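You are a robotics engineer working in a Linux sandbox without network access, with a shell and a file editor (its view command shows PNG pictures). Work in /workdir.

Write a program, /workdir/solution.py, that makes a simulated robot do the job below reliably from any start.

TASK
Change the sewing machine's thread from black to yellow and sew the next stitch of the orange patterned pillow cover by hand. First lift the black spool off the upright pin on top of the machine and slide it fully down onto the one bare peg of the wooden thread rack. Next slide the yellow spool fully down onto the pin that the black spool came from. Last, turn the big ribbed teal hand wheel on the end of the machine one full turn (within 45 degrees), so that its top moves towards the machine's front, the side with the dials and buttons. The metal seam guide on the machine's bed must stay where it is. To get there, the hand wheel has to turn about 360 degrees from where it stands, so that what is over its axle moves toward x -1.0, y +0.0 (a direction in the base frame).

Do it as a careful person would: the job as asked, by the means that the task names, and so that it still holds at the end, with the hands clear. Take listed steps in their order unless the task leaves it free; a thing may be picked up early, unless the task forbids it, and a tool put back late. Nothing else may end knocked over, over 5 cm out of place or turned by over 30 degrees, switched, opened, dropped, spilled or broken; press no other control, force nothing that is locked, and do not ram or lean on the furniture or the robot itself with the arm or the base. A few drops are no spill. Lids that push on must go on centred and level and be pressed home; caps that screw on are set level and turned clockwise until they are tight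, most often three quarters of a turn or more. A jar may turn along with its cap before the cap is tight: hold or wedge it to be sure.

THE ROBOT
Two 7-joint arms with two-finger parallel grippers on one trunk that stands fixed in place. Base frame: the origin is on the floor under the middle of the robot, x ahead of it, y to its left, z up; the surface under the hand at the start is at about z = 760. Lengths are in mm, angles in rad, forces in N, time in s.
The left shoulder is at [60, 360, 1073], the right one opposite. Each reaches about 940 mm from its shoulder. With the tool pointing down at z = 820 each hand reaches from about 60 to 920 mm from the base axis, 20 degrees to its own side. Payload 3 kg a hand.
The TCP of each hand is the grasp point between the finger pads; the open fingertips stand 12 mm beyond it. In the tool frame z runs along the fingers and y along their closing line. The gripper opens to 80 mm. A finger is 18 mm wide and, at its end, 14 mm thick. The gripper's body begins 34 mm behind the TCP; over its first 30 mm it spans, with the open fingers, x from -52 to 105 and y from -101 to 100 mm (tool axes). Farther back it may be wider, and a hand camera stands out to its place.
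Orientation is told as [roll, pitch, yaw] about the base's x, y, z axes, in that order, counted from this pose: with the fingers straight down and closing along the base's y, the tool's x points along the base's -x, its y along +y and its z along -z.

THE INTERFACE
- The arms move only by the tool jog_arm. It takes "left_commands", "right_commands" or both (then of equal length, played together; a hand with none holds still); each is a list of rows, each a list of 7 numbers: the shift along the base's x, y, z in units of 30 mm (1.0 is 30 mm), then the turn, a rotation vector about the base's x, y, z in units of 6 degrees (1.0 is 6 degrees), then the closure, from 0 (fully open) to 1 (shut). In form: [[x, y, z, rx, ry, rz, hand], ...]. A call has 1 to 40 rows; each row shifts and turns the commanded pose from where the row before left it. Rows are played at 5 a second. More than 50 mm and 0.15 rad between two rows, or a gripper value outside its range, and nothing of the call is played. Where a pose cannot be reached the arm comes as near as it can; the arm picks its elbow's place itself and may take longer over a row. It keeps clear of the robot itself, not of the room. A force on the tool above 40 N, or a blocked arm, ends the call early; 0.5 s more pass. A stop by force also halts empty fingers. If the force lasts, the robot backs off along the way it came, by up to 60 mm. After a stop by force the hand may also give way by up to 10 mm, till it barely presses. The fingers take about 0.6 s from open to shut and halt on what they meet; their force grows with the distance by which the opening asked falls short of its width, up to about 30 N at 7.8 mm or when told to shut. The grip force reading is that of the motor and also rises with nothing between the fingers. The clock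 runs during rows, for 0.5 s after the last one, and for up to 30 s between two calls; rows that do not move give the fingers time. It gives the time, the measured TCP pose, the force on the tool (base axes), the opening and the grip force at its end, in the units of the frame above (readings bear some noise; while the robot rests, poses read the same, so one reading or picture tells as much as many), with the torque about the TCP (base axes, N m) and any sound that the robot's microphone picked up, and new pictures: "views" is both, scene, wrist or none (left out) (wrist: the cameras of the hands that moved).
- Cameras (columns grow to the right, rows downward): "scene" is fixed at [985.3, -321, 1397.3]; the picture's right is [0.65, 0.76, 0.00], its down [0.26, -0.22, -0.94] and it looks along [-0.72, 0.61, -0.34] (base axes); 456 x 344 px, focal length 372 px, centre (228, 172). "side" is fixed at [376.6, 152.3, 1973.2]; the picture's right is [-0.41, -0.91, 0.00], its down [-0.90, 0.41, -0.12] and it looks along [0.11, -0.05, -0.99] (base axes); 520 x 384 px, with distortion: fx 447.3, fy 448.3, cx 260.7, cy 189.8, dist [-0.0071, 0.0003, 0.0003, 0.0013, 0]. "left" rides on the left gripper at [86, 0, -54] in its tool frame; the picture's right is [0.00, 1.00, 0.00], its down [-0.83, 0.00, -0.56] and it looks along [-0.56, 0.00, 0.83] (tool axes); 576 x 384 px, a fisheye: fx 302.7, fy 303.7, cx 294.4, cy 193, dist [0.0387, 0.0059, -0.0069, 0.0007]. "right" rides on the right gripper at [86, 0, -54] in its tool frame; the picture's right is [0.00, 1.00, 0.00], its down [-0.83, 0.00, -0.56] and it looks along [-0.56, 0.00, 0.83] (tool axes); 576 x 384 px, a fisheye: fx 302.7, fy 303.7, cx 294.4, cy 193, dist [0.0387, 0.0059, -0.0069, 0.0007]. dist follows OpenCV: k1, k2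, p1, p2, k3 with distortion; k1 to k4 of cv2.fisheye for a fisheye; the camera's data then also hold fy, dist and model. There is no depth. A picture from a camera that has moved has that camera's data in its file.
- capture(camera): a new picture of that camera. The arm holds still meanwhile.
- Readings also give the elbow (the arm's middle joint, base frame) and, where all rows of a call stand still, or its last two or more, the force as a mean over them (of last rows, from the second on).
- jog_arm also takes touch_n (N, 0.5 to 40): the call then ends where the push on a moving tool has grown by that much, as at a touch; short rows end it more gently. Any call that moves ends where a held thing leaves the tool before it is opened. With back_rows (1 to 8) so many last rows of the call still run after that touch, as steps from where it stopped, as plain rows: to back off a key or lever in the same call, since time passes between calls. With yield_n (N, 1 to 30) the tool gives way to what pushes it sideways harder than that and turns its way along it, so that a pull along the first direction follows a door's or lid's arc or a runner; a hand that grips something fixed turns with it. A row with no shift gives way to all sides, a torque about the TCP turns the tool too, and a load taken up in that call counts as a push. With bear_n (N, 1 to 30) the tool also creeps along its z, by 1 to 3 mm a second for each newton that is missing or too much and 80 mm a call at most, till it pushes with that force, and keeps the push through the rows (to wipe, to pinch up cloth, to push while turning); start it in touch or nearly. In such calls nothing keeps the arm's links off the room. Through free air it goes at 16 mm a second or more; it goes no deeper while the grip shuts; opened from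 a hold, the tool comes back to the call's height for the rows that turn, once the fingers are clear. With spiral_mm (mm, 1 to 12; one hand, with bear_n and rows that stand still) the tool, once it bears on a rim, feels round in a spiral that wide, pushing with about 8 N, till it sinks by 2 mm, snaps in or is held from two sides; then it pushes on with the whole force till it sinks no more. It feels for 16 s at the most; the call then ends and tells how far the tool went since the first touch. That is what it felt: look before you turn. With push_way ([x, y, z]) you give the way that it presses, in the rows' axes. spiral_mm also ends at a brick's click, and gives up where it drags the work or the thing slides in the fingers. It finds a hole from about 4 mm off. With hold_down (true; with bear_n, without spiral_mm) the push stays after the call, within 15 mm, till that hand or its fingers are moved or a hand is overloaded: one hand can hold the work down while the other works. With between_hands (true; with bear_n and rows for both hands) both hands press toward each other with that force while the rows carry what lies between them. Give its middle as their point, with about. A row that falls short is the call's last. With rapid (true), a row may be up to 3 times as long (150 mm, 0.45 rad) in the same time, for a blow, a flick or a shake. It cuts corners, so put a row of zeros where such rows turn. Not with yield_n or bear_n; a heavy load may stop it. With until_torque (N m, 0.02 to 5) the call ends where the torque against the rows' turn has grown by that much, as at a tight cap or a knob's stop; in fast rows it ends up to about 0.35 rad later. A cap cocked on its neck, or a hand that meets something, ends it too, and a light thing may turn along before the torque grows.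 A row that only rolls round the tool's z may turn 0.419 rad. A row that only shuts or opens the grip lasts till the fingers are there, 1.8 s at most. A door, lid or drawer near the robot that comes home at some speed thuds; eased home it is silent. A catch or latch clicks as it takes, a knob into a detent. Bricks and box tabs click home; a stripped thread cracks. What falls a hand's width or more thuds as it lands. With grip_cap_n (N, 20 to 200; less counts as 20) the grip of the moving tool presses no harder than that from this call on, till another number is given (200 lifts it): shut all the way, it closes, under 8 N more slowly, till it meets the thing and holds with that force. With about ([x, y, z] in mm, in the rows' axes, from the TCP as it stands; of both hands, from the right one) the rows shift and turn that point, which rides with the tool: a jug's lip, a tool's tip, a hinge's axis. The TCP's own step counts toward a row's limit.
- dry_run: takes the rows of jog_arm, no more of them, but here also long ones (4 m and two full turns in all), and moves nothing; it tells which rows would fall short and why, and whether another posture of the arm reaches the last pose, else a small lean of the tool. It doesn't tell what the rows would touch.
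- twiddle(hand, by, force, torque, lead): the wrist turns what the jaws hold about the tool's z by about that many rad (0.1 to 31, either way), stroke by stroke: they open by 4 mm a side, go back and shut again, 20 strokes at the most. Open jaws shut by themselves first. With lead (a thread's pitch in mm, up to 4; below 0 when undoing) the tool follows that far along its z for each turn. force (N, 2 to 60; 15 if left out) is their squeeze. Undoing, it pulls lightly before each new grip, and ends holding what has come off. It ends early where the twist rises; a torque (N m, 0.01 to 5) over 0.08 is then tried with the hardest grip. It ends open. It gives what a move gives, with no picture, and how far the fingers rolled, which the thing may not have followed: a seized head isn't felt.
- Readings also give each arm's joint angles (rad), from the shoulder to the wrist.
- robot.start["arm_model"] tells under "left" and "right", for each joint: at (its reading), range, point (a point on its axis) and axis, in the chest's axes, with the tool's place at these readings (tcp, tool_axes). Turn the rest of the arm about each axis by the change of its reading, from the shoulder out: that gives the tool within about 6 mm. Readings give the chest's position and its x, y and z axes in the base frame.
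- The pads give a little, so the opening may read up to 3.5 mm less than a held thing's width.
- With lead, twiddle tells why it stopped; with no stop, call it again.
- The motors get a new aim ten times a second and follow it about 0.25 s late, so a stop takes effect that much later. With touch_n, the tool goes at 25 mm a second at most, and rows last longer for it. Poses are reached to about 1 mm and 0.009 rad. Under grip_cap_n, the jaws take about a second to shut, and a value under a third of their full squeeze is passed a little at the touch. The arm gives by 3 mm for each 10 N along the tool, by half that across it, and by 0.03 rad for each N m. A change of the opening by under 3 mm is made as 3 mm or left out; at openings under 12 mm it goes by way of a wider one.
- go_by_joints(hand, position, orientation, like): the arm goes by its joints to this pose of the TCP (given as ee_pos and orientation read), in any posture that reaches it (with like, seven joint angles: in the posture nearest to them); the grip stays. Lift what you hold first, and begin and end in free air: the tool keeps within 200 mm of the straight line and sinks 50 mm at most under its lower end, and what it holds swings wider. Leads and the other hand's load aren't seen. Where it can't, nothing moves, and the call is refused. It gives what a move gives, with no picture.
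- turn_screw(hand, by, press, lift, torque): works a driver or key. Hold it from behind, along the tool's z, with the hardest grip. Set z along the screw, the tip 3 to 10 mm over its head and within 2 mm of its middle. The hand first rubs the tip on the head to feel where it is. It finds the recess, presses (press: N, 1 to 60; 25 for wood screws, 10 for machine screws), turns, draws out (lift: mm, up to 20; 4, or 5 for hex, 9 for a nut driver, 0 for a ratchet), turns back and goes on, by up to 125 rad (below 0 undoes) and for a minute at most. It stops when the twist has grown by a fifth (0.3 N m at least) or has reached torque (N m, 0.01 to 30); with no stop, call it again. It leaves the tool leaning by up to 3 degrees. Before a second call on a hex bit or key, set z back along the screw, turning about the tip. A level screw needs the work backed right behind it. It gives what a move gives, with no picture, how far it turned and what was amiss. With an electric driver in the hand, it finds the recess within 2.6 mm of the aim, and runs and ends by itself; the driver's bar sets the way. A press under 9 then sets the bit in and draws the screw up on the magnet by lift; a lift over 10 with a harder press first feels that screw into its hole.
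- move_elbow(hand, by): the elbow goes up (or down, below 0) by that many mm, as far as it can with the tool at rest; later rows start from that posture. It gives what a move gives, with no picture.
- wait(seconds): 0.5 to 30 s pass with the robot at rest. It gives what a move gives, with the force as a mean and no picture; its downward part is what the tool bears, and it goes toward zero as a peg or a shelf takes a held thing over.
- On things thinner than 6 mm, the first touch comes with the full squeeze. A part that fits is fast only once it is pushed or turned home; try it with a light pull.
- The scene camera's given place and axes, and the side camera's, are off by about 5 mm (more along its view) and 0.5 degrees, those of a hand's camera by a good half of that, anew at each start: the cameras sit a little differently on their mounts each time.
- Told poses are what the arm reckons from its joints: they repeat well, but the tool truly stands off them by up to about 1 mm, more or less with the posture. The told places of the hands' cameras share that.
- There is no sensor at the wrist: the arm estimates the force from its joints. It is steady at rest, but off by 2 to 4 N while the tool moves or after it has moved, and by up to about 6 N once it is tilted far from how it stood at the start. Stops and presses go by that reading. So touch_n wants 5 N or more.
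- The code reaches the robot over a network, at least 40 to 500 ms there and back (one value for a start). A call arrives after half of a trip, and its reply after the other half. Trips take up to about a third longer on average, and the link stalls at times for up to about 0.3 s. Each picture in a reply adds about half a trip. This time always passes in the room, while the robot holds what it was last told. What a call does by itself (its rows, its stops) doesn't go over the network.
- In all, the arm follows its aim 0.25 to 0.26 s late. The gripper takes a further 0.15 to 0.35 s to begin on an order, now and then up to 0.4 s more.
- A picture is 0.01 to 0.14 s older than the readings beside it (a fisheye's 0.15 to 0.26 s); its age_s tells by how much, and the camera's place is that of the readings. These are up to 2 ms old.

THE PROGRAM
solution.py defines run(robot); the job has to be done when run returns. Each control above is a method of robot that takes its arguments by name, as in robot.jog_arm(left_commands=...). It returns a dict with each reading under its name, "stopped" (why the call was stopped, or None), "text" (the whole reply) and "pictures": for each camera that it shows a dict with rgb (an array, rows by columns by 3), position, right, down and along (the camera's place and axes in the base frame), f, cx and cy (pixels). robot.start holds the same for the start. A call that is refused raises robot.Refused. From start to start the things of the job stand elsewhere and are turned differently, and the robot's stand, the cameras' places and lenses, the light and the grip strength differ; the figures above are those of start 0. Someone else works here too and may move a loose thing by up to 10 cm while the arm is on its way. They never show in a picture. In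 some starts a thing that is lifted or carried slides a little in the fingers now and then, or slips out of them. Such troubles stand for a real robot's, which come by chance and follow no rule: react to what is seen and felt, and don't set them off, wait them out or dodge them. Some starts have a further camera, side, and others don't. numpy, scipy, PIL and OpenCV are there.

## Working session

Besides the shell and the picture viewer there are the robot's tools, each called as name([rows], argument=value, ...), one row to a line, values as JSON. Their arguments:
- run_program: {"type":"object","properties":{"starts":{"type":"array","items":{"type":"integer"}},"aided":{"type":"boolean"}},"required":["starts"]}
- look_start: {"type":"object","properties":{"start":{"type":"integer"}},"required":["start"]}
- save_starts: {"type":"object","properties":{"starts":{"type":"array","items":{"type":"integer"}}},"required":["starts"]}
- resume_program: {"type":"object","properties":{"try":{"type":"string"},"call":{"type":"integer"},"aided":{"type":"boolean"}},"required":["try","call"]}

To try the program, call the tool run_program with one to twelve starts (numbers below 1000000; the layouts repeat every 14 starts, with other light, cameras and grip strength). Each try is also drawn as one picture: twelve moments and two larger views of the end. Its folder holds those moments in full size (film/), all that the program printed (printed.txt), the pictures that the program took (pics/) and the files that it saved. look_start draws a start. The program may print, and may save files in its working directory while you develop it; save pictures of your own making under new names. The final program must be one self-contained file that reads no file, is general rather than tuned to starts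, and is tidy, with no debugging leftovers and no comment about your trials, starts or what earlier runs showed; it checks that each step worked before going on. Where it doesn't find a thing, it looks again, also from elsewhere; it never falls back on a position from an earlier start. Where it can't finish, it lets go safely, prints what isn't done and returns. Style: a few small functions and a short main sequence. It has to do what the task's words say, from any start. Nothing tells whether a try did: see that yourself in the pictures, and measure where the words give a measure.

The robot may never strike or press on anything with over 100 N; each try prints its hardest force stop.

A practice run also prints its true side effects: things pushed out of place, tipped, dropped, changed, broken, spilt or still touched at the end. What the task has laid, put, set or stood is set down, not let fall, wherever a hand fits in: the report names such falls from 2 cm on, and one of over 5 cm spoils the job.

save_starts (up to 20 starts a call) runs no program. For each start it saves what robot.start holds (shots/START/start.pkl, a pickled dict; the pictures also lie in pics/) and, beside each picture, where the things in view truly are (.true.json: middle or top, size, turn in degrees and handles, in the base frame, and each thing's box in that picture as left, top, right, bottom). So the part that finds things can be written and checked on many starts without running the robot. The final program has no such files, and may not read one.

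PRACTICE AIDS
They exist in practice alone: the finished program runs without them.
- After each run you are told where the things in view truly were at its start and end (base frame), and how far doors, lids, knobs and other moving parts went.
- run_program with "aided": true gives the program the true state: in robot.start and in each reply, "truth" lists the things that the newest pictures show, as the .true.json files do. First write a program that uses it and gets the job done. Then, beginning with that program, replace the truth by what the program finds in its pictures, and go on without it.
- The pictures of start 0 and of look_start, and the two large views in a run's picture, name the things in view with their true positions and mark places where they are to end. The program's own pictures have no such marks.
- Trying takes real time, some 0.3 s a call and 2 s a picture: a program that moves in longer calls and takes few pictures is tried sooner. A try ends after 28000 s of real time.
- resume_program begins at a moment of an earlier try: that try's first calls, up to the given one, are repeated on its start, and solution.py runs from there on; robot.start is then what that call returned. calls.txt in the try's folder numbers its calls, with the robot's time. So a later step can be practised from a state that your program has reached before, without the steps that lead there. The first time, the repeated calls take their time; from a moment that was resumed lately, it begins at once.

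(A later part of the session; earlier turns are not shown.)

run_program(starts=[34,35,36,37,38,39,40,41,42,43,44,45])

```text
start 34: the program ran to its end; ended at 285 s after 149 calls; force stops 0; side effects: none; picture: runs/018_start34/film.png
truly, at the start (base frame, mm): thread spool middle [722.0, 272.0, 1082.0], turned -90.0 degrees; middle front peg of the thread rack top [406.0, 0.0, 773.0], turned -90.0 degrees; thread spool middle [496.0, 393.0, 788.0], turned 11.0 degrees; spool pin top [722.0, 272.0, 1054.0], turned -90.0 degrees; hand wheel middle [708.0, 140.0, 1006.0], turned to 0.0 degrees (shut 0.0, open 360.0); magnetic seam guide middle [708.0, 426.0, 846.0], turned -90.0 degrees; winder spindle middle [692.0, 204.0, 1062.0], turned to -0.0 degrees (shut 0.0, open 360.0); stitch pattern dial middle [651.0, 210.0, 1008.0], turned to -60.0 degrees (shut -60.0, open 60.0); carrying handle middle [735.0, 365.0, 1060.0], turned to -0.0 degrees (shut 0.0, open 90.0); thread tension dial middle [651.0, 495.0, 1008.0], turned to 0.0 degrees (shut -80.0, open 80.0); speed slider middle [654.0, 352.0, 982.0], slid to 0.0 (shut 0.0, open 48.0); reverse button middle [658.0, 396.0, 981.0], slid to -0.0 (shut 0.0, open 4.0); sew button middle [658.0, 426.0, 981.0], slid to -0.0 (shut 0.0, open 4.0)
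truly, at the end (base frame, mm): thread spool middle [405.0, -1.0, 802.0], turned -90.0 degrees; middle front peg of the thread rack top [406.0, 0.0, 773.0], turned -90.0 degrees; thread spool middle [722.0, 272.0, 1082.0], turned 16.0 degrees; spool pin top [722.0, 272.0, 1054.0], turned -90.0 degrees; hand wheel middle [708.0, 140.0, 1006.0], turned to 354.3 degrees (shut 0.0, open 360.0); magnetic seam guide middle [708.0, 426.0, 846.0], turned -90.0 degrees; thread tension dial middle [651.0, 495.0, 1008.0], turned to -0.0 degrees (shut -80.0, open 80.0); take-up lever middle [659.0, 461.0, 1019.0], slid to 0.5 (shut -38.0, open 2.0)
truly, parts that move: hand wheel turns from 0 (shut) to 360 (open) degrees: 0 at the start, 0 to 354.3 on the way, 354.3 at the end; winder spindle turns from 0 (shut) to 360 (open) degrees: -0 at the start, -0 to -0 on the way, -0 at the end; stitch pattern dial turns from -60 (shut) to 60 (open) degrees: -60 at the start, -60 to -60 on the way, -60 at the end; carrying handle turns from 0 (shut) to 90 (open) degrees: -0 at the start, -0 to -0 on the way, -0 at the end; thread tension dial turns from -80 (shut) to 80 (open) degrees: 0 at the start, 0 to 0 on the way, -0 at the end; speed slider slides from 0 (shut) to 48 (open) mm: 0 at the start, 0 to 0 on the way, 0 at the end; reverse button slides from 0 (shut) to 4 (open) mm: -0 at the start, -0 to -0 on the way, -0 at the end; sew button slides from 0 (shut) to 4 (open) mm: -0 at the start, -0 to -0 on the way, -0 at the end
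Done.

start 35: the program ran to its end; ended at 354 s after 165 calls; force stops 0; side effects: none; picture: runs/018_start35/film.png
truly, at the start (base frame, mm): thread spool middle [672.0, 222.0, 1082.0], turned -90.0 degrees; middle front peg of the thread rack top [356.0, -50.0, 773.0], turned -90.0 degrees; thread spool middle [490.0, 248.0, 788.0], turned 156.0 degrees; spool pin top [672.0, 222.0, 1054.0], turned -90.0 degrees; hand wheel middle [658.0, 90.0, 1006.0], turned to 0.0 degrees (shut 0.0, open 360.0); magnetic seam guide middle [658.0, 376.0, 846.0], turned -90.0 degrees; winder spindle middle [642.0, 154.0, 1062.0], turned to -0.0 degrees (shut 0.0, open 360.0); carrying handle middle [685.0, 315.0, 1060.0], turned to -0.0 degrees (shut 0.0, open 90.0); stitch pattern dial middle [601.0, 160.0, 1008.0], turned to -60.0 degrees (shut -60.0, open 60.0); speed slider middle [604.0, 302.0, 982.0], slid to 0.0 (shut 0.0, open 48.0); reverse button middle [608.0, 346.0, 981.0], slid to -0.0 (shut 0.0, open 4.0); sew button middle [608.0, 376.0, 981.0], slid to -0.0 (shut 0.0, open 4.0); thread tension dial middle [601.0, 445.0, 1008.0], turned to 0.0 degrees (shut -80.0, open 80.0)
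truly, at the end (base frame, mm): thread spool middle [356.0, -50.0, 802.0], turned -90.0 degrees; middle front peg of the thread rack top [356.0, -50.0, 773.0], turned -90.0 degrees; thread spool middle [673.0, 222.0, 1082.0], turned 158.0 degrees; spool pin top [672.0, 222.0, 1054.0], turned -90.0 degrees; hand wheel middle [658.0, 90.0, 1006.0], turned to 358.6 degrees (shut 0.0, open 360.0); magnetic seam guide middle [658.0, 376.0, 846.0], turned -90.0 degrees; thread tension dial middle [601.0, 445.0, 1008.0], turned to -0.0 degrees (shut -80.0, open 80.0); take-up lever middle [609.0, 411.0, 1019.0], slid to 0.1 (shut -38.0, open 2.0)
truly, parts that move: hand wheel turns from 0 (shut) to 360 (open) degrees: 0 at the start, 0 to 358.6 on the way, 358.6 at the end; winder spindle turns from 0 (shut) to 360 (open) degrees: -0 at the start, -0 to -0 on the way, 0 at the end; carrying handle turns from 0 (shut) to 90 (open) degrees: -0 at the start, -0 to -0 on the way, -0 at the end; stitch pattern dial turns from -60 (shut) to 60 (open) degrees: -60 at the start, -60 to -60 on the way, -60 at the end; speed slider slides from 0 (shut) to 48 (open) mm: 0 at the start, 0 to 0 on the way, 0 at the end; reverse button slides from 0 (shut) to 4 (open) mm: -0 at the start, -0 to -0 on the way, -0 at the end; sew button slides from 0 (shut) to 4 (open) mm: -0 at the start, -0 to -0 on the way, -0 at the end; thread tension dial turns from -80 (shut) to 80 (open) degrees: 0 at the start, 0 to 0 on the way, -0 at the end
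Done.

start 36: the program ran to its end; ended at 302 s after 149 calls; force stops 0; side effects: none; picture: runs/018_start36/film.png
truly, at the start (base frame, mm): thread spool middle [672.0, 322.0, 1082.0], turned -90.0 degrees; middle front peg of the thread rack top [356.0, 50.0, 773.0], turned -90.0 degrees; thread spool middle [467.0, 320.0, 788.0], turned 89.0 degrees; spool pin top [672.0, 322.0, 1054.0], turned -90.0 degrees; hand wheel middle [658.0, 190.0, 1006.0], turned to 0.0 degrees (shut 0.0, open 360.0); magnetic seam guide middle [658.0, 476.0, 846.0], turned -90.0 degrees; winder spindle middle [642.0, 254.0, 1062.0], turned to -0.0 degrees (shut 0.0, open 360.0); carrying handle middle [685.0, 415.0, 1060.0], turned to -0.0 degrees (shut 0.0, open 90.0); stitch pattern dial middle [601.0, 260.0, 1008.0], turned to -60.0 degrees (shut -60.0, open 60.0); speed slider middle [604.0, 402.0, 982.0], slid to 0.0 (shut 0.0, open 48.0)
truly, at the end (base frame, mm): thread spool middle [356.0, 50.0, 802.0], turned -90.0 degrees; middle front peg of the thread rack top [356.0, 50.0, 773.0], turned -90.0 degrees; thread spool middle [673.0, 322.0, 1082.0], turned 89.0 degrees; spool pin top [672.0, 322.0, 1054.0], turned -90.0 degrees; hand wheel middle [658.0, 190.0, 1006.0], turned to 356.3 degrees (shut 0.0, open 360.0); magnetic seam guide middle [658.0, 476.0, 846.0], turned -90.0 degrees; thread tension dial middle [601.0, 545.0, 1008.0], turned to -0.0 degrees (shut -80.0, open 80.0); take-up lever middle [609.0, 511.0, 1019.0], slid to 0.4 (shut -38.0, open 2.0); sew button middle [608.0, 476.0, 981.0], slid to -0.0 (shut 0.0, open 4.0); reverse button middle [608.0, 446.0, 981.0], slid to -0.0 (shut 0.0, open 4.0)
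truly, parts that move: hand wheel turns from 0 (shut) to 360 (open) degrees: 0 at the start, 0 to 356.3 on the way, 356.3 at the end; winder spindle turns from 0 (shut) to 360 (open) degrees: -0 at the start, -0 to -0 on the way, -0 at the end; carrying handle turns from 0 (shut) to 90 (open) degrees: -0 at the start, -0 to -0 on the way, -0 at the end; stitch pattern dial turns from -60 (shut) to 60 (open) degrees: -60 at the start, -60 to -60 on the way, -60 at the end; speed slider slides from 0 (shut) to 48 (open) mm: 0 at the start, 0 to 0 on the way, 0 at the end; stitch length dial turns from -90 (shut) to 90 (open) degrees: -30 at the start, -30 to -30 on the way, -30 at the end; thread tension dial turns from -80 (shut) to 80 (open) degrees: 0 at the start, 0 to 0 on the way, -0 at the end; reverse button slides from 0 (shut) to 4 (open) mm: -0 at the start, -0 to -0 on the way, -0 at the end
Done.

start 37: the program ran to its end; ended at 520 s after 274 calls; force stops 0; side effects: none; picture: runs/018_start37/film.png
truly, at the start (base frame, mm): thread spool middle [672.0, 272.0, 1082.0], turned -90.0 degrees; middle front peg of the thread rack top [356.0, 0.0, 773.0], turned -90.0 degrees; thread spool middle [430.0, 369.0, 788.0], turned 48.0 degrees; spool pin top [672.0, 272.0, 1054.0], turned -90.0 degrees; hand wheel middle [658.0, 140.0, 1006.0], turned to 0.0 degrees (shut 0.0, open 360.0); magnetic seam guide middle [658.0, 426.0, 846.0], turned -90.0 degrees; winder spindle middle [642.0, 204.0, 1062.0], turned to -0.0 degrees (shut 0.0, open 360.0); carrying handle middle [685.0, 365.0, 1060.0], turned to -0.0 degrees (shut 0.0, open 90.0); stitch pattern dial middle [601.0, 210.0, 1008.0], turned to -60.0 degrees (shut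 -60.0, open 60.0); speed slider middle [604.0, 352.0, 982.0], slid to 0.0 (shut 0.0, open 48.0); reverse button middle [608.0, 396.0, 981.0], slid to -0.0 (shut 0.0, open 4.0); sew button middle [608.0, 426.0, 981.0], slid to -0.0 (shut 0.0, open 4.0); thread tension dial middle [601.0, 495.0, 1008.0], turned to 0.0 degrees (shut -80.0, open 80.0); stitch length dial middle [602.0, 210.0, 916.0], turned to -30.0 degrees (shut -90.0, open 90.0); sewing machine middle [633.0, 339.0, 931.0], turned -90.0 degrees
truly, at the end (base frame, mm): thread spool middle [357.0, 0.0, 802.0], turned -90.0 degrees; middle front peg of the thread rack top [356.0, 0.0, 773.0], turned -90.0 degrees; thread spool middle [672.0, 273.0, 1082.0], turned -112.0 degrees; spool pin top [672.0, 272.0, 1054.0], turned -90.0 degrees; hand wheel middle [658.0, 140.0, 1006.0], turned to 357.3 degrees (shut 0.0, open 360.0); magnetic seam guide middle [658.0, 426.0, 846.0], turned -90.0 degrees; thread tension dial middle [601.0, 495.0, 1008.0], turned to 0.0 degrees (shut -80.0, open 80.0); take-up lever middle [609.0, 461.0, 1019.0], slid to 0.3 (shut -38.0, open 2.0); sew button middle [608.0, 426.0, 981.0], slid to -0.0 (shut 0.0, open 4.0)
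truly, parts that move: hand wheel turns from 0 (shut) to 360 (open) degrees: 0 at the start, 0 to 357.3 on the way, 357.3 at the end; winder spindle turns from 0 (shut) to 360 (open) degrees: -0 at the start, -0 to -0 on the way, 0 at the end; carrying handle turns from 0 (shut) to 90 (open) degrees: -0 at the start, -0 to -0 on the way, -0 at the end; stitch pattern dial turns from -60 (shut) to 60 (open) degrees: -60 at the start, -60 to -60 on the way, -60 at the end; speed slider slides from 0 (shut) to 48 (open) mm: 0 at the start, 0 to 0 on the way, 0 at the end; reverse button slides from 0 (shut) to 4 (open) mm: -0 at the start, -0 to -0 on the way, -0 at the end; sew button slides from 0 (shut) to 4 (open) mm: -0 at the start, -0 to -0 on the way, -0 at the end; thread tension dial turns from -80 (shut) to 80 (open) degrees: 0 at the start, 0 to 0 on the way, 0 at the end
Trying again: the spool is not in the fingers.
Trying again: the left arm did not get to its goal.
Done.

start 38: the program ran to its end; ended at 272 s after 149 calls; force stops 0; side effects: none; picture: runs/018_start38/film.png
truly, at the start (base frame, mm): thread spool middle [672.0, 272.0, 1082.0], turned -90.0 degrees; middle front peg of the thread rack top [356.0, 0.0, 773.0], turned -90.0 degrees; thread spool middle [483.0, 435.0, 788.0], turned -128.0 degrees; spool pin top [672.0, 272.0, 1054.0], turned -90.0 degrees; hand wheel middle [658.0, 140.0, 1006.0], turned to 0.0 degrees (shut 0.0, open 360.0); magnetic seam guide middle [658.0, 426.0, 846.0], turned -90.0 degrees; carrying handle middle [685.0, 365.0, 1060.0], turned to -0.0 degrees (shut 0.0, open 90.0); winder spindle middle [642.0, 204.0, 1062.0], turned to -0.0 degrees (shut 0.0, open 360.0); speed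 slider middle [604.0, 352.0, 982.0], slid to 0.0 (shut 0.0, open 48.0); thread tension dial middle [601.0, 495.0, 1008.0], turned to 0.0 degrees (shut -80.0, open 80.0); reverse button middle [608.0, 396.0, 981.0], slid to -0.0 (shut 0.0, open 4.0); stitch pattern dial middle [601.0, 210.0, 1008.0], turned to -60.0 degrees (shut -60.0, open 60.0); sew button middle [608.0, 426.0, 981.0], slid to -0.0 (shut 0.0, open 4.0); presser foot lever middle [719.0, 460.0, 957.0], turned to -0.0 degrees (shut 0.0, open 70.0); stitch length dial middle [602.0, 210.0, 916.0], turned to -30.0 degrees (shut -90.0, open 90.0); sewing machine middle [633.0, 338.0, 931.0], turned -90.0 degrees
truly, at the end (base frame, mm): thread spool middle [357.0, 0.0, 802.0], turned -90.0 degrees; middle front peg of the thread rack top [356.0, 0.0, 773.0], turned -90.0 degrees; thread spool middle [672.0, 272.0, 1082.0], turned -126.0 degrees; spool pin top [672.0, 272.0, 1054.0], turned -90.0 degrees; hand wheel middle [658.0, 140.0, 1006.0], turned to 358.2 degrees (shut 0.0, open 360.0); magnetic seam guide middle [658.0, 426.0, 846.0], turned -90.0 degrees; thread tension dial middle [601.0, 495.0, 1008.0], turned to -0.0 degrees (shut -80.0, open 80.0); take-up lever middle [609.0, 461.0, 1019.0], slid to 0.2 (shut -38.0, open 2.0); sew button middle [608.0, 426.0, 981.0], slid to -0.0 (shut 0.0, open 4.0)
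truly, parts that move: hand wheel turns from 0 (shut) to 360 (open) degrees: 0 at the start, 0 to 358.2 on the way, 358.2 at the end; carrying handle turns from 0 (shut) to 90 (open) degrees: -0 at the start, -0 to -0 on the way, -0 at the end; winder spindle turns from 0 (shut) to 360 (open) degrees: -0 at the start, -0 to -0 on the way, -0 at the end; speed slider slides from 0 (shut) to 48 (open) mm: 0 at the start, 0 to 0 on the way, 0 at the end; thread tension dial turns from -80 (shut) to 80 (open) degrees: 0 at the start, 0 to 0 on the way, -0 at the end; reverse button slides from 0 (shut) to 4 (open) mm: -0 at the start, -0 to -0 on the way, -0 at the end; stitch pattern dial turns from -60 (shut) to 60 (open) degrees: -60 at the start, -60 to -60 on the way, -60 at the end; sew button slides from 0 (shut) to 4 (open) mm: -0 at the start, -0 to -0 on the way, -0 at the end
Done.

start 39: the program ran to its end; ended at 445 s after 238 calls; force stops 0; side effects: none; picture: runs/018_start39/film.png
truly, at the start (base frame, mm): thread spool middle [672.0, 322.0, 1082.0], turned -90.0 degrees; middle front peg of the thread rack top [356.0, 50.0, 773.0], turned -90.0 degrees; thread spool middle [427.0, 513.0, 788.0], turned -38.0 degrees; spool pin top [672.0, 322.0, 1054.0], turned -90.0 degrees; hand wheel middle [658.0, 190.0, 1006.0], turned to 0.0 degrees (shut 0.0, open 360.0); magnetic seam guide middle [658.0, 476.0, 846.0], turned -90.0 degrees; winder spindle middle [642.0, 254.0, 1062.0], turned to -0.0 degrees (shut 0.0, open 360.0)
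truly, at the end (base frame, mm): thread spool middle [355.0, 50.0, 802.0], turned -90.0 degrees; middle front peg of the thread rack top [356.0, 50.0, 773.0], turned -90.0 degrees; thread spool middle [671.0, 322.0, 1082.0], turned -67.0 degrees; spool pin top [672.0, 322.0, 1054.0], turned -90.0 degrees; hand wheel middle [658.0, 190.0, 1006.0], turned to 357.6 degrees (shut 0.0, open 360.0); magnetic seam guide middle [658.0, 476.0, 846.0], turned -90.0 degrees; thread tension dial middle [601.0, 545.0, 1008.0], turned to 0.0 degrees (shut -80.0, open 80.0); take-up lever middle [609.0, 511.0, 1019.0], slid to 0.2 (shut -38.0, open 2.0); sew button middle [608.0, 476.0, 981.0], slid to -0.0 (shut 0.0, open 4.0); reverse button middle [608.0, 446.0, 981.0], slid to -0.0 (shut 0.0, open 4.0)
truly, parts that move: hand wheel turns from 0 (shut) to 360 (open) degrees: 0 at the start, 0 to 357.6 on the way, 357.6 at the end; winder spindle turns from 0 (shut) to 360 (open) degrees: -0 at the start, -0 to -0 on the way, -0 at the end; stitch pattern dial turns from -60 (shut) to 60 (open) degrees: -60 at the start, -60 to -60 on the way, -60 at the end; stitch length dial turns from -90 (shut) to 90 (open) degrees: -30 at the start, -30 to -30 on the way, -30 at the end; thread tension dial turns from -80 (shut) to 80 (open) degrees: 0 at the start, 0 to 0 on the way, 0 at the end; speed slider slides from 0 (shut) to 48 (open) mm: 0 at the start, 0 to 0 on the way, 0 at the end; reverse button slides from 0 (shut) to 4 (open) mm: -0 at the start, -0 to -0 on the way, -0 at the end; sew button slides from 0 (shut) to 4 (open) mm: -0 at the start, -0 to -0 on the way, -0 at the end
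Trying again: the spool is not in the fingers.
Trying again: the spool is not in the fingers.
Done.

start 40: the program ran to its end; ended at 302 s after 153 calls; force stops 0; side effects: none; picture: runs/018_start40/film.png
truly, at the start (base frame, mm): thread spool middle [672.0, 272.0, 1082.0], turned -90.0 degrees; middle front peg of the thread rack top [356.0, 0.0, 773.0], turned -90.0 degrees; thread spool middle [476.0, 298.0, 788.0], turned -106.0 degrees; spool pin top [672.0, 272.0, 1054.0], turned -90.0 degrees; hand wheel middle [658.0, 140.0, 1006.0], turned to 0.0 degrees (shut 0.0, open 360.0); magnetic seam guide middle [658.0, 426.0, 846.0], turned -90.0 degrees; thread tension dial middle [601.0, 495.0, 1008.0], turned to 0.0 degrees (shut -80.0, open 80.0); carrying handle middle [685.0, 365.0, 1060.0], turned to -0.0 degrees (shut 0.0, open 90.0); sew button middle [608.0, 426.0, 981.0], slid to -0.0 (shut 0.0, open 4.0); reverse button middle [608.0, 396.0, 981.0], slid to -0.0 (shut 0.0, open 4.0); speed slider middle [604.0, 352.0, 982.0], slid to 0.0 (shut 0.0, open 48.0); winder spindle middle [642.0, 204.0, 1062.0], turned to -0.0 degrees (shut 0.0, open 360.0); stitch pattern dial middle [601.0, 210.0, 1008.0], turned to -60.0 degrees (shut -60.0, open 60.0); presser foot lever middle [719.0, 460.0, 957.0], turned to -0.0 degrees (shut 0.0, open 70.0)
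truly, at the end (base frame, mm): thread spool middle [356.0, 0.0, 802.0], turned -90.0 degrees; middle front peg of the thread rack top [356.0, 0.0, 773.0], turned -90.0 degrees; thread spool middle [672.0, 272.0, 1082.0], turned -112.0 degrees; spool pin top [672.0, 272.0, 1054.0], turned -90.0 degrees; hand wheel middle [658.0, 140.0, 1006.0], turned to 357.0 degrees (shut 0.0, open 360.0); magnetic seam guide middle [658.0, 426.0, 846.0], turned -90.0 degrees; thread tension dial middle [601.0, 495.0, 1008.0], turned to -0.0 degrees (shut -80.0, open 80.0); take-up lever middle [609.0, 461.0, 1019.0], slid to 0.3 (shut -38.0, open 2.0); sew button middle [608.0, 426.0, 981.0], slid to -0.0 (shut 0.0, open 4.0)
truly, parts that move: hand wheel turns from 0 (shut) to 360 (open) degrees: 0 at the start, 0 to 357 on the way, 357 at the end; thread tension dial turns from -80 (shut) to 80 (open) degrees: 0 at the start, 0 to 0 on the way, -0 at the end; carrying handle turns from 0 (shut) to 90 (open) degrees: -0 at the start, -0 to -0 on the way, -0 at the end; sew button slides from 0 (shut) to 4 (open) mm: -0 at the start, -0 to -0 on the way, -0 at the end; reverse button slides from 0 (shut) to 4 (open) mm: -0 at the start, -0 to -0 on the way, -0 at the end; speed slider slides from 0 (shut) to 48 (open) mm: 0 at the start, 0 to 0 on the way, 0 at the end; winder spindle turns from 0 (shut) to 360 (open) degrees: -0 at the start, -0 to -0 on the way, 0 at the end; stitch pattern dial turns from -60 (shut) to 60 (open) degrees: -60 at the start, -60 to -60 on the way, -60 at the end
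Done.

start 41: the program ran to its end; ended at 299 s after 161 calls; force stops 0; side effects: none; picture: runs/018_start41/film.png
truly, at the start (base frame, mm): thread spool middle [672.0, 222.0, 1082.0], turned -90.0 degrees; middle front peg of the thread rack top [356.0, -50.0, 773.0], turned -90.0 degrees; thread spool middle [470.0, 304.0, 788.0], turned -111.0 degrees; spool pin top [672.0, 222.0, 1054.0], turned -90.0 degrees; hand wheel middle [658.0, 90.0, 1006.0], turned to 0.0 degrees (shut 0.0, open 360.0); magnetic seam guide middle [658.0, 376.0, 846.0], turned -90.0 degrees; carrying handle middle [685.0, 315.0, 1060.0], turned to -0.0 degrees (shut 0.0, open 90.0); thread tension dial middle [601.0, 445.0, 1008.0], turned to 0.0 degrees (shut -80.0, open 80.0); sew button middle [608.0, 376.0, 981.0], slid to -0.0 (shut 0.0, open 4.0); reverse button middle [608.0, 346.0, 981.0], slid to -0.0 (shut 0.0, open 4.0); speed slider middle [604.0, 302.0, 982.0], slid to 0.0 (shut 0.0, open 48.0); winder spindle middle [642.0, 154.0, 1062.0], turned to -0.0 degrees (shut 0.0, open 360.0); stitch pattern dial middle [601.0, 160.0, 1008.0], turned to -60.0 degrees (shut -60.0, open 60.0)
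truly, at the end (base frame, mm): thread spool middle [356.0, -50.0, 802.0], turned -91.0 degrees; middle front peg of the thread rack top [356.0, -50.0, 773.0], turned -90.0 degrees; thread spool middle [672.0, 222.0, 1082.0], turned -113.0 degrees; spool pin top [672.0, 222.0, 1054.0], turned -90.0 degrees; hand wheel middle [658.0, 90.0, 1006.0], turned to 361.8 degrees (shut 0.0, open 360.0); magnetic seam guide middle [658.0, 376.0, 846.0], turned -90.0 degrees; thread tension dial middle [601.0, 445.0, 1008.0], turned to -0.0 degrees (shut -80.0, open 80.0); take-up lever middle [609.0, 411.0, 1018.0], slid to -0.2 (shut -38.0, open 2.0)
truly, parts that move: hand wheel turns from 0 (shut) to 360 (open) degrees: 0 at the start, 0 to 361.8 on the way, 361.8 at the end; carrying handle turns from 0 (shut) to 90 (open) degrees: -0 at the start, -0 to -0 on the way, -0 at the end; thread tension dial turns from -80 (shut) to 80 (open) degrees: 0 at the start, 0 to 0 on the way, -0 at the end; sew button slides from 0 (shut) to 4 (open) mm: -0 at the start, -0 to -0 on the way, -0 at the end; reverse button slides from 0 (shut) to 4 (open) mm: -0 at the start, -0 to -0 on the way, -0 at the end; speed slider slides from 0 (shut) to 48 (open) mm: 0 at the start, 0 to 0 on the way, 0 at the end; winder spindle turns from 0 (shut) to 360 (open) degrees: -0 at the start, -0 to -0 on the way, -0 at the end; stitch pattern dial turns from -60 (shut) to 60 (open) degrees: -60 at the start, -60 to -60 on the way, -60 at the end
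Done.

start 42: the program ran to its end; ended at 274 s after 149 calls; force stops 0; side effects: none; picture: runs/018_start42/film.png
truly, at the start (base frame, mm): thread spool middle [622.0, 322.0, 1082.0], turned -90.0 degrees; middle front peg of the thread rack top [306.0, 50.0, 773.0], turned -90.0 degrees; thread spool middle [438.0, 177.0, 788.0], turned -58.0 degrees; spool pin top [622.0, 322.0, 1054.0], turned -90.0 degrees; hand wheel middle [608.0, 190.0, 1006.0], turned to 0.0 degrees (shut 0.0, open 360.0); magnetic seam guide middle [608.0, 476.0, 846.0], turned -90.0 degrees; winder spindle middle [592.0, 254.0, 1062.0], turned to -0.0 degrees (shut 0.0, open 360.0); carrying handle middle [635.0, 415.0, 1060.0], turned to -0.0 degrees (shut 0.0, open 90.0); stitch pattern dial middle [551.0, 260.0, 1008.0], turned to -60.0 degrees (shut -60.0, open 60.0); speed slider middle [554.0, 402.0, 982.0], slid to 0.0 (shut 0.0, open 48.0); take-up lever middle [559.0, 511.0, 1018.0], slid to -0.0 (shut -38.0, open 2.0); reverse button middle [558.0, 446.0, 981.0], slid to -0.0 (shut 0.0, open 4.0); sew button middle [558.0, 476.0, 981.0], slid to -0.0 (shut 0.0, open 4.0); thread tension dial middle [551.0, 545.0, 1008.0], turned to 0.0 degrees (shut -80.0, open 80.0)
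truly, at the end (base frame, mm): thread spool middle [306.0, 50.0, 802.0], turned -90.0 degrees; middle front peg of the thread rack top [306.0, 50.0, 773.0], turned -90.0 degrees; thread spool middle [622.0, 322.0, 1082.0], turned -63.0 degrees; spool pin top [622.0, 322.0, 1054.0], turned -90.0 degrees; hand wheel middle [608.0, 190.0, 1006.0], turned to 360.1 degrees (shut 0.0, open 360.0); magnetic seam guide middle [608.0, 476.0, 846.0], turned -90.0 degrees; thread tension dial middle [551.0, 545.0, 1008.0], turned to -0.0 degrees (shut -80.0, open 80.0); take-up lever middle [559.0, 511.0, 1018.0], slid to -0.0 (shut -38.0, open 2.0); sew button middle [558.0, 476.0, 981.0], slid to -0.0 (shut 0.0, open 4.0); reverse button middle [558.0, 446.0, 981.0], slid to -0.0 (shut 0.0, open 4.0); speed slider middle [554.0, 402.0, 982.0], slid to 0.0 (shut 0.0, open 48.0); carrying handle middle [635.0, 415.0, 1060.0], turned to -0.0 degrees (shut 0.0, open 90.0)
truly, parts that move: hand wheel turns from 0 (shut) to 360 (open) degrees: 0 at the start, 0 to 360.1 on the way, 360.1 at the end; winder spindle turns from 0 (shut) to 360 (open) degrees: -0 at the start, -0 to -0 on the way, 0 at the end; carrying handle turns from 0 (shut) to 90 (open) degrees: -0 at the start, -0 to -0 on the way, -0 at the end; stitch pattern dial turns from -60 (shut) to 60 (open) degrees: -60 at the start, -60 to -60 on the way, -60 at the end; speed slider slides from 0 (shut) to 48 (open) mm: 0 at the start, 0 to 0 on the way, 0 at the end; take-up lever slides from -38 (shut) to 2 (open) mm: -0 at the start, -0.1 to -0 on the way, -0 at the end; reverse button slides from 0 (shut) to 4 (open) mm: -0 at the start, -0 to -0 on the way, -0 at the end; sew button slides from 0 (shut)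 to 4 (open) mm: -0 at the start, -0 to -0 on the way, -0 at the end
Done.

start 43: the program ran to its end; ended at 486 s after 231 calls; force stops 0; side effects: none; picture: runs/018_start43/film.png
truly, at the start (base frame, mm): thread spool middle [722.0, 272.0, 1082.0], turned -90.0 degrees; middle front peg of the thread rack top [406.0, 0.0, 773.0], turned -90.0 degrees; thread spool middle [531.0, 200.0, 788.0], turned -24.0 degrees; spool pin top [722.0, 272.0, 1054.0], turned -90.0 degrees; hand wheel middle [708.0, 140.0, 1006.0], turned to 0.0 degrees (shut 0.0, open 360.0); magnetic seam guide middle [708.0, 426.0, 846.0], turned -90.0 degrees; carrying handle middle [735.0, 365.0, 1060.0], turned to -0.0 degrees (shut 0.0, open 90.0); thread tension dial middle [651.0, 495.0, 1008.0], turned to 0.0 degrees (shut -80.0, open 80.0); winder spindle middle [692.0, 204.0, 1062.0], turned to -0.0 degrees (shut 0.0, open 360.0); sew button middle [658.0, 426.0, 981.0], slid to -0.0 (shut 0.0, open 4.0); reverse button middle [658.0, 396.0, 981.0], slid to -0.0 (shut 0.0, open 4.0); stitch pattern dial middle [651.0, 210.0, 1008.0], turned to -60.0 degrees (shut -60.0, open 60.0); speed slider middle [654.0, 352.0, 982.0], slid to 0.0 (shut 0.0, open 48.0)
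truly, at the end (base frame, mm): thread spool middle [406.0, 0.0, 802.0], turned -22.0 degrees; middle front peg of the thread rack top [406.0, 0.0, 773.0], turned -90.0 degrees; thread spool middle [722.0, 272.0, 1082.0], turned -22.0 degrees; spool pin top [722.0, 272.0, 1054.0], turned -90.0 degrees; hand wheel middle [708.0, 140.0, 1006.0], turned to 362.9 degrees (shut 0.0, open 360.0); magnetic seam guide middle [708.0, 426.0, 846.0], turned -90.0 degrees; thread tension dial middle [651.0, 495.0, 1008.0], turned to -0.0 degrees (shut -80.0, open 80.0); take-up lever middle [659.0, 461.0, 1018.0], slid to -0.3 (shut -38.0, open 2.0)
truly, parts that move: hand wheel turns from 0 (shut) to 360 (open) degrees: 0 at the start, 0 to 362.9 on the way, 362.9 at the end; carrying handle turns from 0 (shut) to 90 (open) degrees: -0 at the start, -0 to -0 on the way, -0 at the end; thread tension dial turns from -80 (shut) to 80 (open) degrees: 0 at the start, 0 to 0 on the way, -0 at the end; winder spindle turns from 0 (shut) to 360 (open) degrees: -0 at the start, -0 to -0 on the way, -0 at the end; sew button slides from 0 (shut) to 4 (open) mm: -0 at the start, -0 to -0 on the way, -0 at the end; reverse button slides from 0 (shut) to 4 (open) mm: -0 at the start, -0 to -0 on the way, -0 at the end; stitch pattern dial turns from -60 (shut) to 60 (open) degrees: -60 at the start, -60 to -60 on the way, -60 at the end; speed slider slides from 0 (shut) to 48 (open) mm: 0 at the start, 0 to 0 on the way, 0 at the end
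Trying again: the spool is not in the fingers.
Trying again: the spool is not in the fingers.
Done.

start 44: the program ran to its end; ended at 287 s after 161 calls; force stops 0; side effects: none; picture: runs/018_start44/film.png
truly, at the start (base frame, mm): thread spool middle [672.0, 222.0, 1082.0], turned -90.0 degrees; middle front peg of the thread rack top [356.0, -50.0, 773.0], turned -90.0 degrees; thread spool middle [481.0, 174.0, 788.0], turned -49.0 degrees; spool pin top [672.0, 222.0, 1054.0], turned -90.0 degrees; hand wheel middle [658.0, 90.0, 1006.0], turned to 0.0 degrees (shut 0.0, open 360.0); magnetic seam guide middle [658.0, 376.0, 846.0], turned -90.0 degrees; carrying handle middle [685.0, 315.0, 1060.0], turned to -0.0 degrees (shut 0.0, open 90.0); winder spindle middle [642.0, 154.0, 1062.0], turned to -0.0 degrees (shut 0.0, open 360.0); thread tension dial middle [601.0, 445.0, 1008.0], turned to 0.0 degrees (shut -80.0, open 80.0); speed slider middle [604.0, 302.0, 982.0], slid to 0.0 (shut 0.0, open 48.0); reverse button middle [608.0, 346.0, 981.0], slid to -0.0 (shut 0.0, open 4.0); sew button middle [608.0, 376.0, 981.0], slid to -0.0 (shut 0.0, open 4.0); stitch pattern dial middle [601.0, 160.0, 1008.0], turned to -60.0 degrees (shut -60.0, open 60.0)
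truly, at the end (base frame, mm): thread spool middle [356.0, -50.0, 802.0], turned -91.0 degrees; middle front peg of the thread rack top [356.0, -50.0, 773.0], turned -90.0 degrees; thread spool middle [672.0, 221.0, 1082.0], turned -50.0 degrees; spool pin top [672.0, 222.0, 1054.0], turned -90.0 degrees; hand wheel middle [658.0, 90.0, 1006.0], turned to 358.3 degrees (shut 0.0, open 360.0); magnetic seam guide middle [658.0, 376.0, 846.0], turned -90.0 degrees; thread tension dial middle [601.0, 445.0, 1008.0], turned to -0.0 degrees (shut -80.0, open 80.0); take-up lever middle [609.0, 411.0, 1019.0], slid to 0.2 (shut -38.0, open 2.0)
truly, parts that move: hand wheel turns from 0 (shut) to 360 (open) degrees: 0 at the start, 0 to 358.3 on the way, 358.3 at the end; carrying handle turns from 0 (shut) to 90 (open) degrees: -0 at the start, -0 to -0 on the way, -0 at the end; winder spindle turns from 0 (shut) to 360 (open) degrees: -0 at the start, -0 to -0 on the way, 0 at the end; thread tension dial turns from -80 (shut) to 80 (open) degrees: 0 at the start, 0 to 0 on the way, -0 at the end; speed slider slides from 0 (shut) to 48 (open) mm: 0 at the start, 0 to 0 on the way, 0 at the end; reverse button slides from 0 (shut) to 4 (open) mm: -0 at the start, -0 to -0 on the way, -0 at the end; sew button slides from 0 (shut) to 4 (open) mm: -0 at the start, -0 to -0 on the way, -0 at the end; stitch pattern dial turns from -60 (shut) to 60 (open) degrees: -60 at the start, -60 to -60 on the way, -60 at the end
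Done.

start 45: the program ran to its end; ended at 322 s after 161 calls; force stops 0; side effects: none; picture: runs/018_start45/film.png
truly, at the start (base frame, mm): thread spool middle [722.0, 322.0, 1082.0], turned -90.0 degrees; middle front peg of the thread rack top [406.0, 50.0, 773.0], turned -90.0 degrees; thread spool middle [530.0, 295.0, 788.0], turned -80.0 degrees; spool pin top [722.0, 322.0, 1054.0], turned -90.0 degrees; hand wheel middle [708.0, 190.0, 1006.0], turned to 0.0 degrees (shut 0.0, open 360.0); magnetic seam guide middle [708.0, 476.0, 846.0], turned -90.0 degrees; winder spindle middle [692.0, 254.0, 1062.0], turned to -0.0 degrees (shut 0.0, open 360.0)
truly, at the end (base frame, mm): thread spool middle [405.0, 51.0, 802.0], turned -91.0 degrees; middle front peg of the thread rack top [405.0, 50.0, 773.0], turned -90.0 degrees; thread spool middle [722.0, 322.0, 1082.0], turned -78.0 degrees; spool pin top [722.0, 322.0, 1054.0], turned -90.0 degrees; hand wheel middle [708.0, 190.0, 1006.0], turned to 360.1 degrees (shut 0.0, open 360.0); magnetic seam guide middle [708.0, 476.0, 846.0], turned -90.0 degrees; thread tension dial middle [651.0, 545.0, 1008.0], turned to -0.0 degrees (shut -80.0, open 80.0); take-up lever middle [659.0, 511.0, 1018.0], slid to -0.0 (shut -38.0, open 2.0)
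truly, parts that move: hand wheel turns from 0 (shut) to 360 (open) degrees: 0 at the start, 0 to 360.1 on the way, 360.1 at the end; winder spindle turns from 0 (shut) to 360 (open) degrees: -0 at the start, -0 to -0 on the way, 0 at the end; stitch pattern dial turns from -60 (shut) to 60 (open) degrees: -60 at the start, -60 to -60 on the way, -60 at the end; thread tension dial turns from -80 (shut) to 80 (open) degrees: 0 at the start, 0 to 0 on the way, -0 at the end; carrying handle turns from 0 (shut) to 90 (open) degrees: -0 at the start, -0 to -0 on the way, -0 at the end; speed slider slides from 0 (shut) to 48 (open) mm: 0 at the start, 0 to 0 on the way, 0 at the end; reverse button slides from 0 (shut) to 4 (open) mm: -0 at the start, -0 to -0 on the way, -0 at the end; sew button slides from 0 (shut) to 4 (open) mm: -0 at the start, -0 to -0 on the way, -0 at the end
Done.
```

```bash
cd /workdir; md5sum solution.py runs/018_start45/solution.py; ls runs | tail -16; for s in 37 39 43; do echo == $s; cat runs/018_start$s/printed.txt; done
```

```text
d53a85648d134714ba677231a2ce0a70  solution.py
d53a85648d134714ba677231a2ce0a70  runs/018_start45/solution.py
016_start31
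016_start33
017_start31
017_start33
018_start34
018_start35
018_start36
018_start37
018_start38
018_start39
018_start40
018_start41
018_start42
018_start43
018_start44
018_start45
== 37
Trying again: the spool is not in the fingers.
Trying again: the left arm did not get to its goal.
Done.
== 39
Trying again: the spool is not in the fingers.
Trying again: the spool is not in the fingers.
Done.
== 43
Trying again: the spool is not in the fingers.
Trying again: the spool is not in the fingers.
Done.
```

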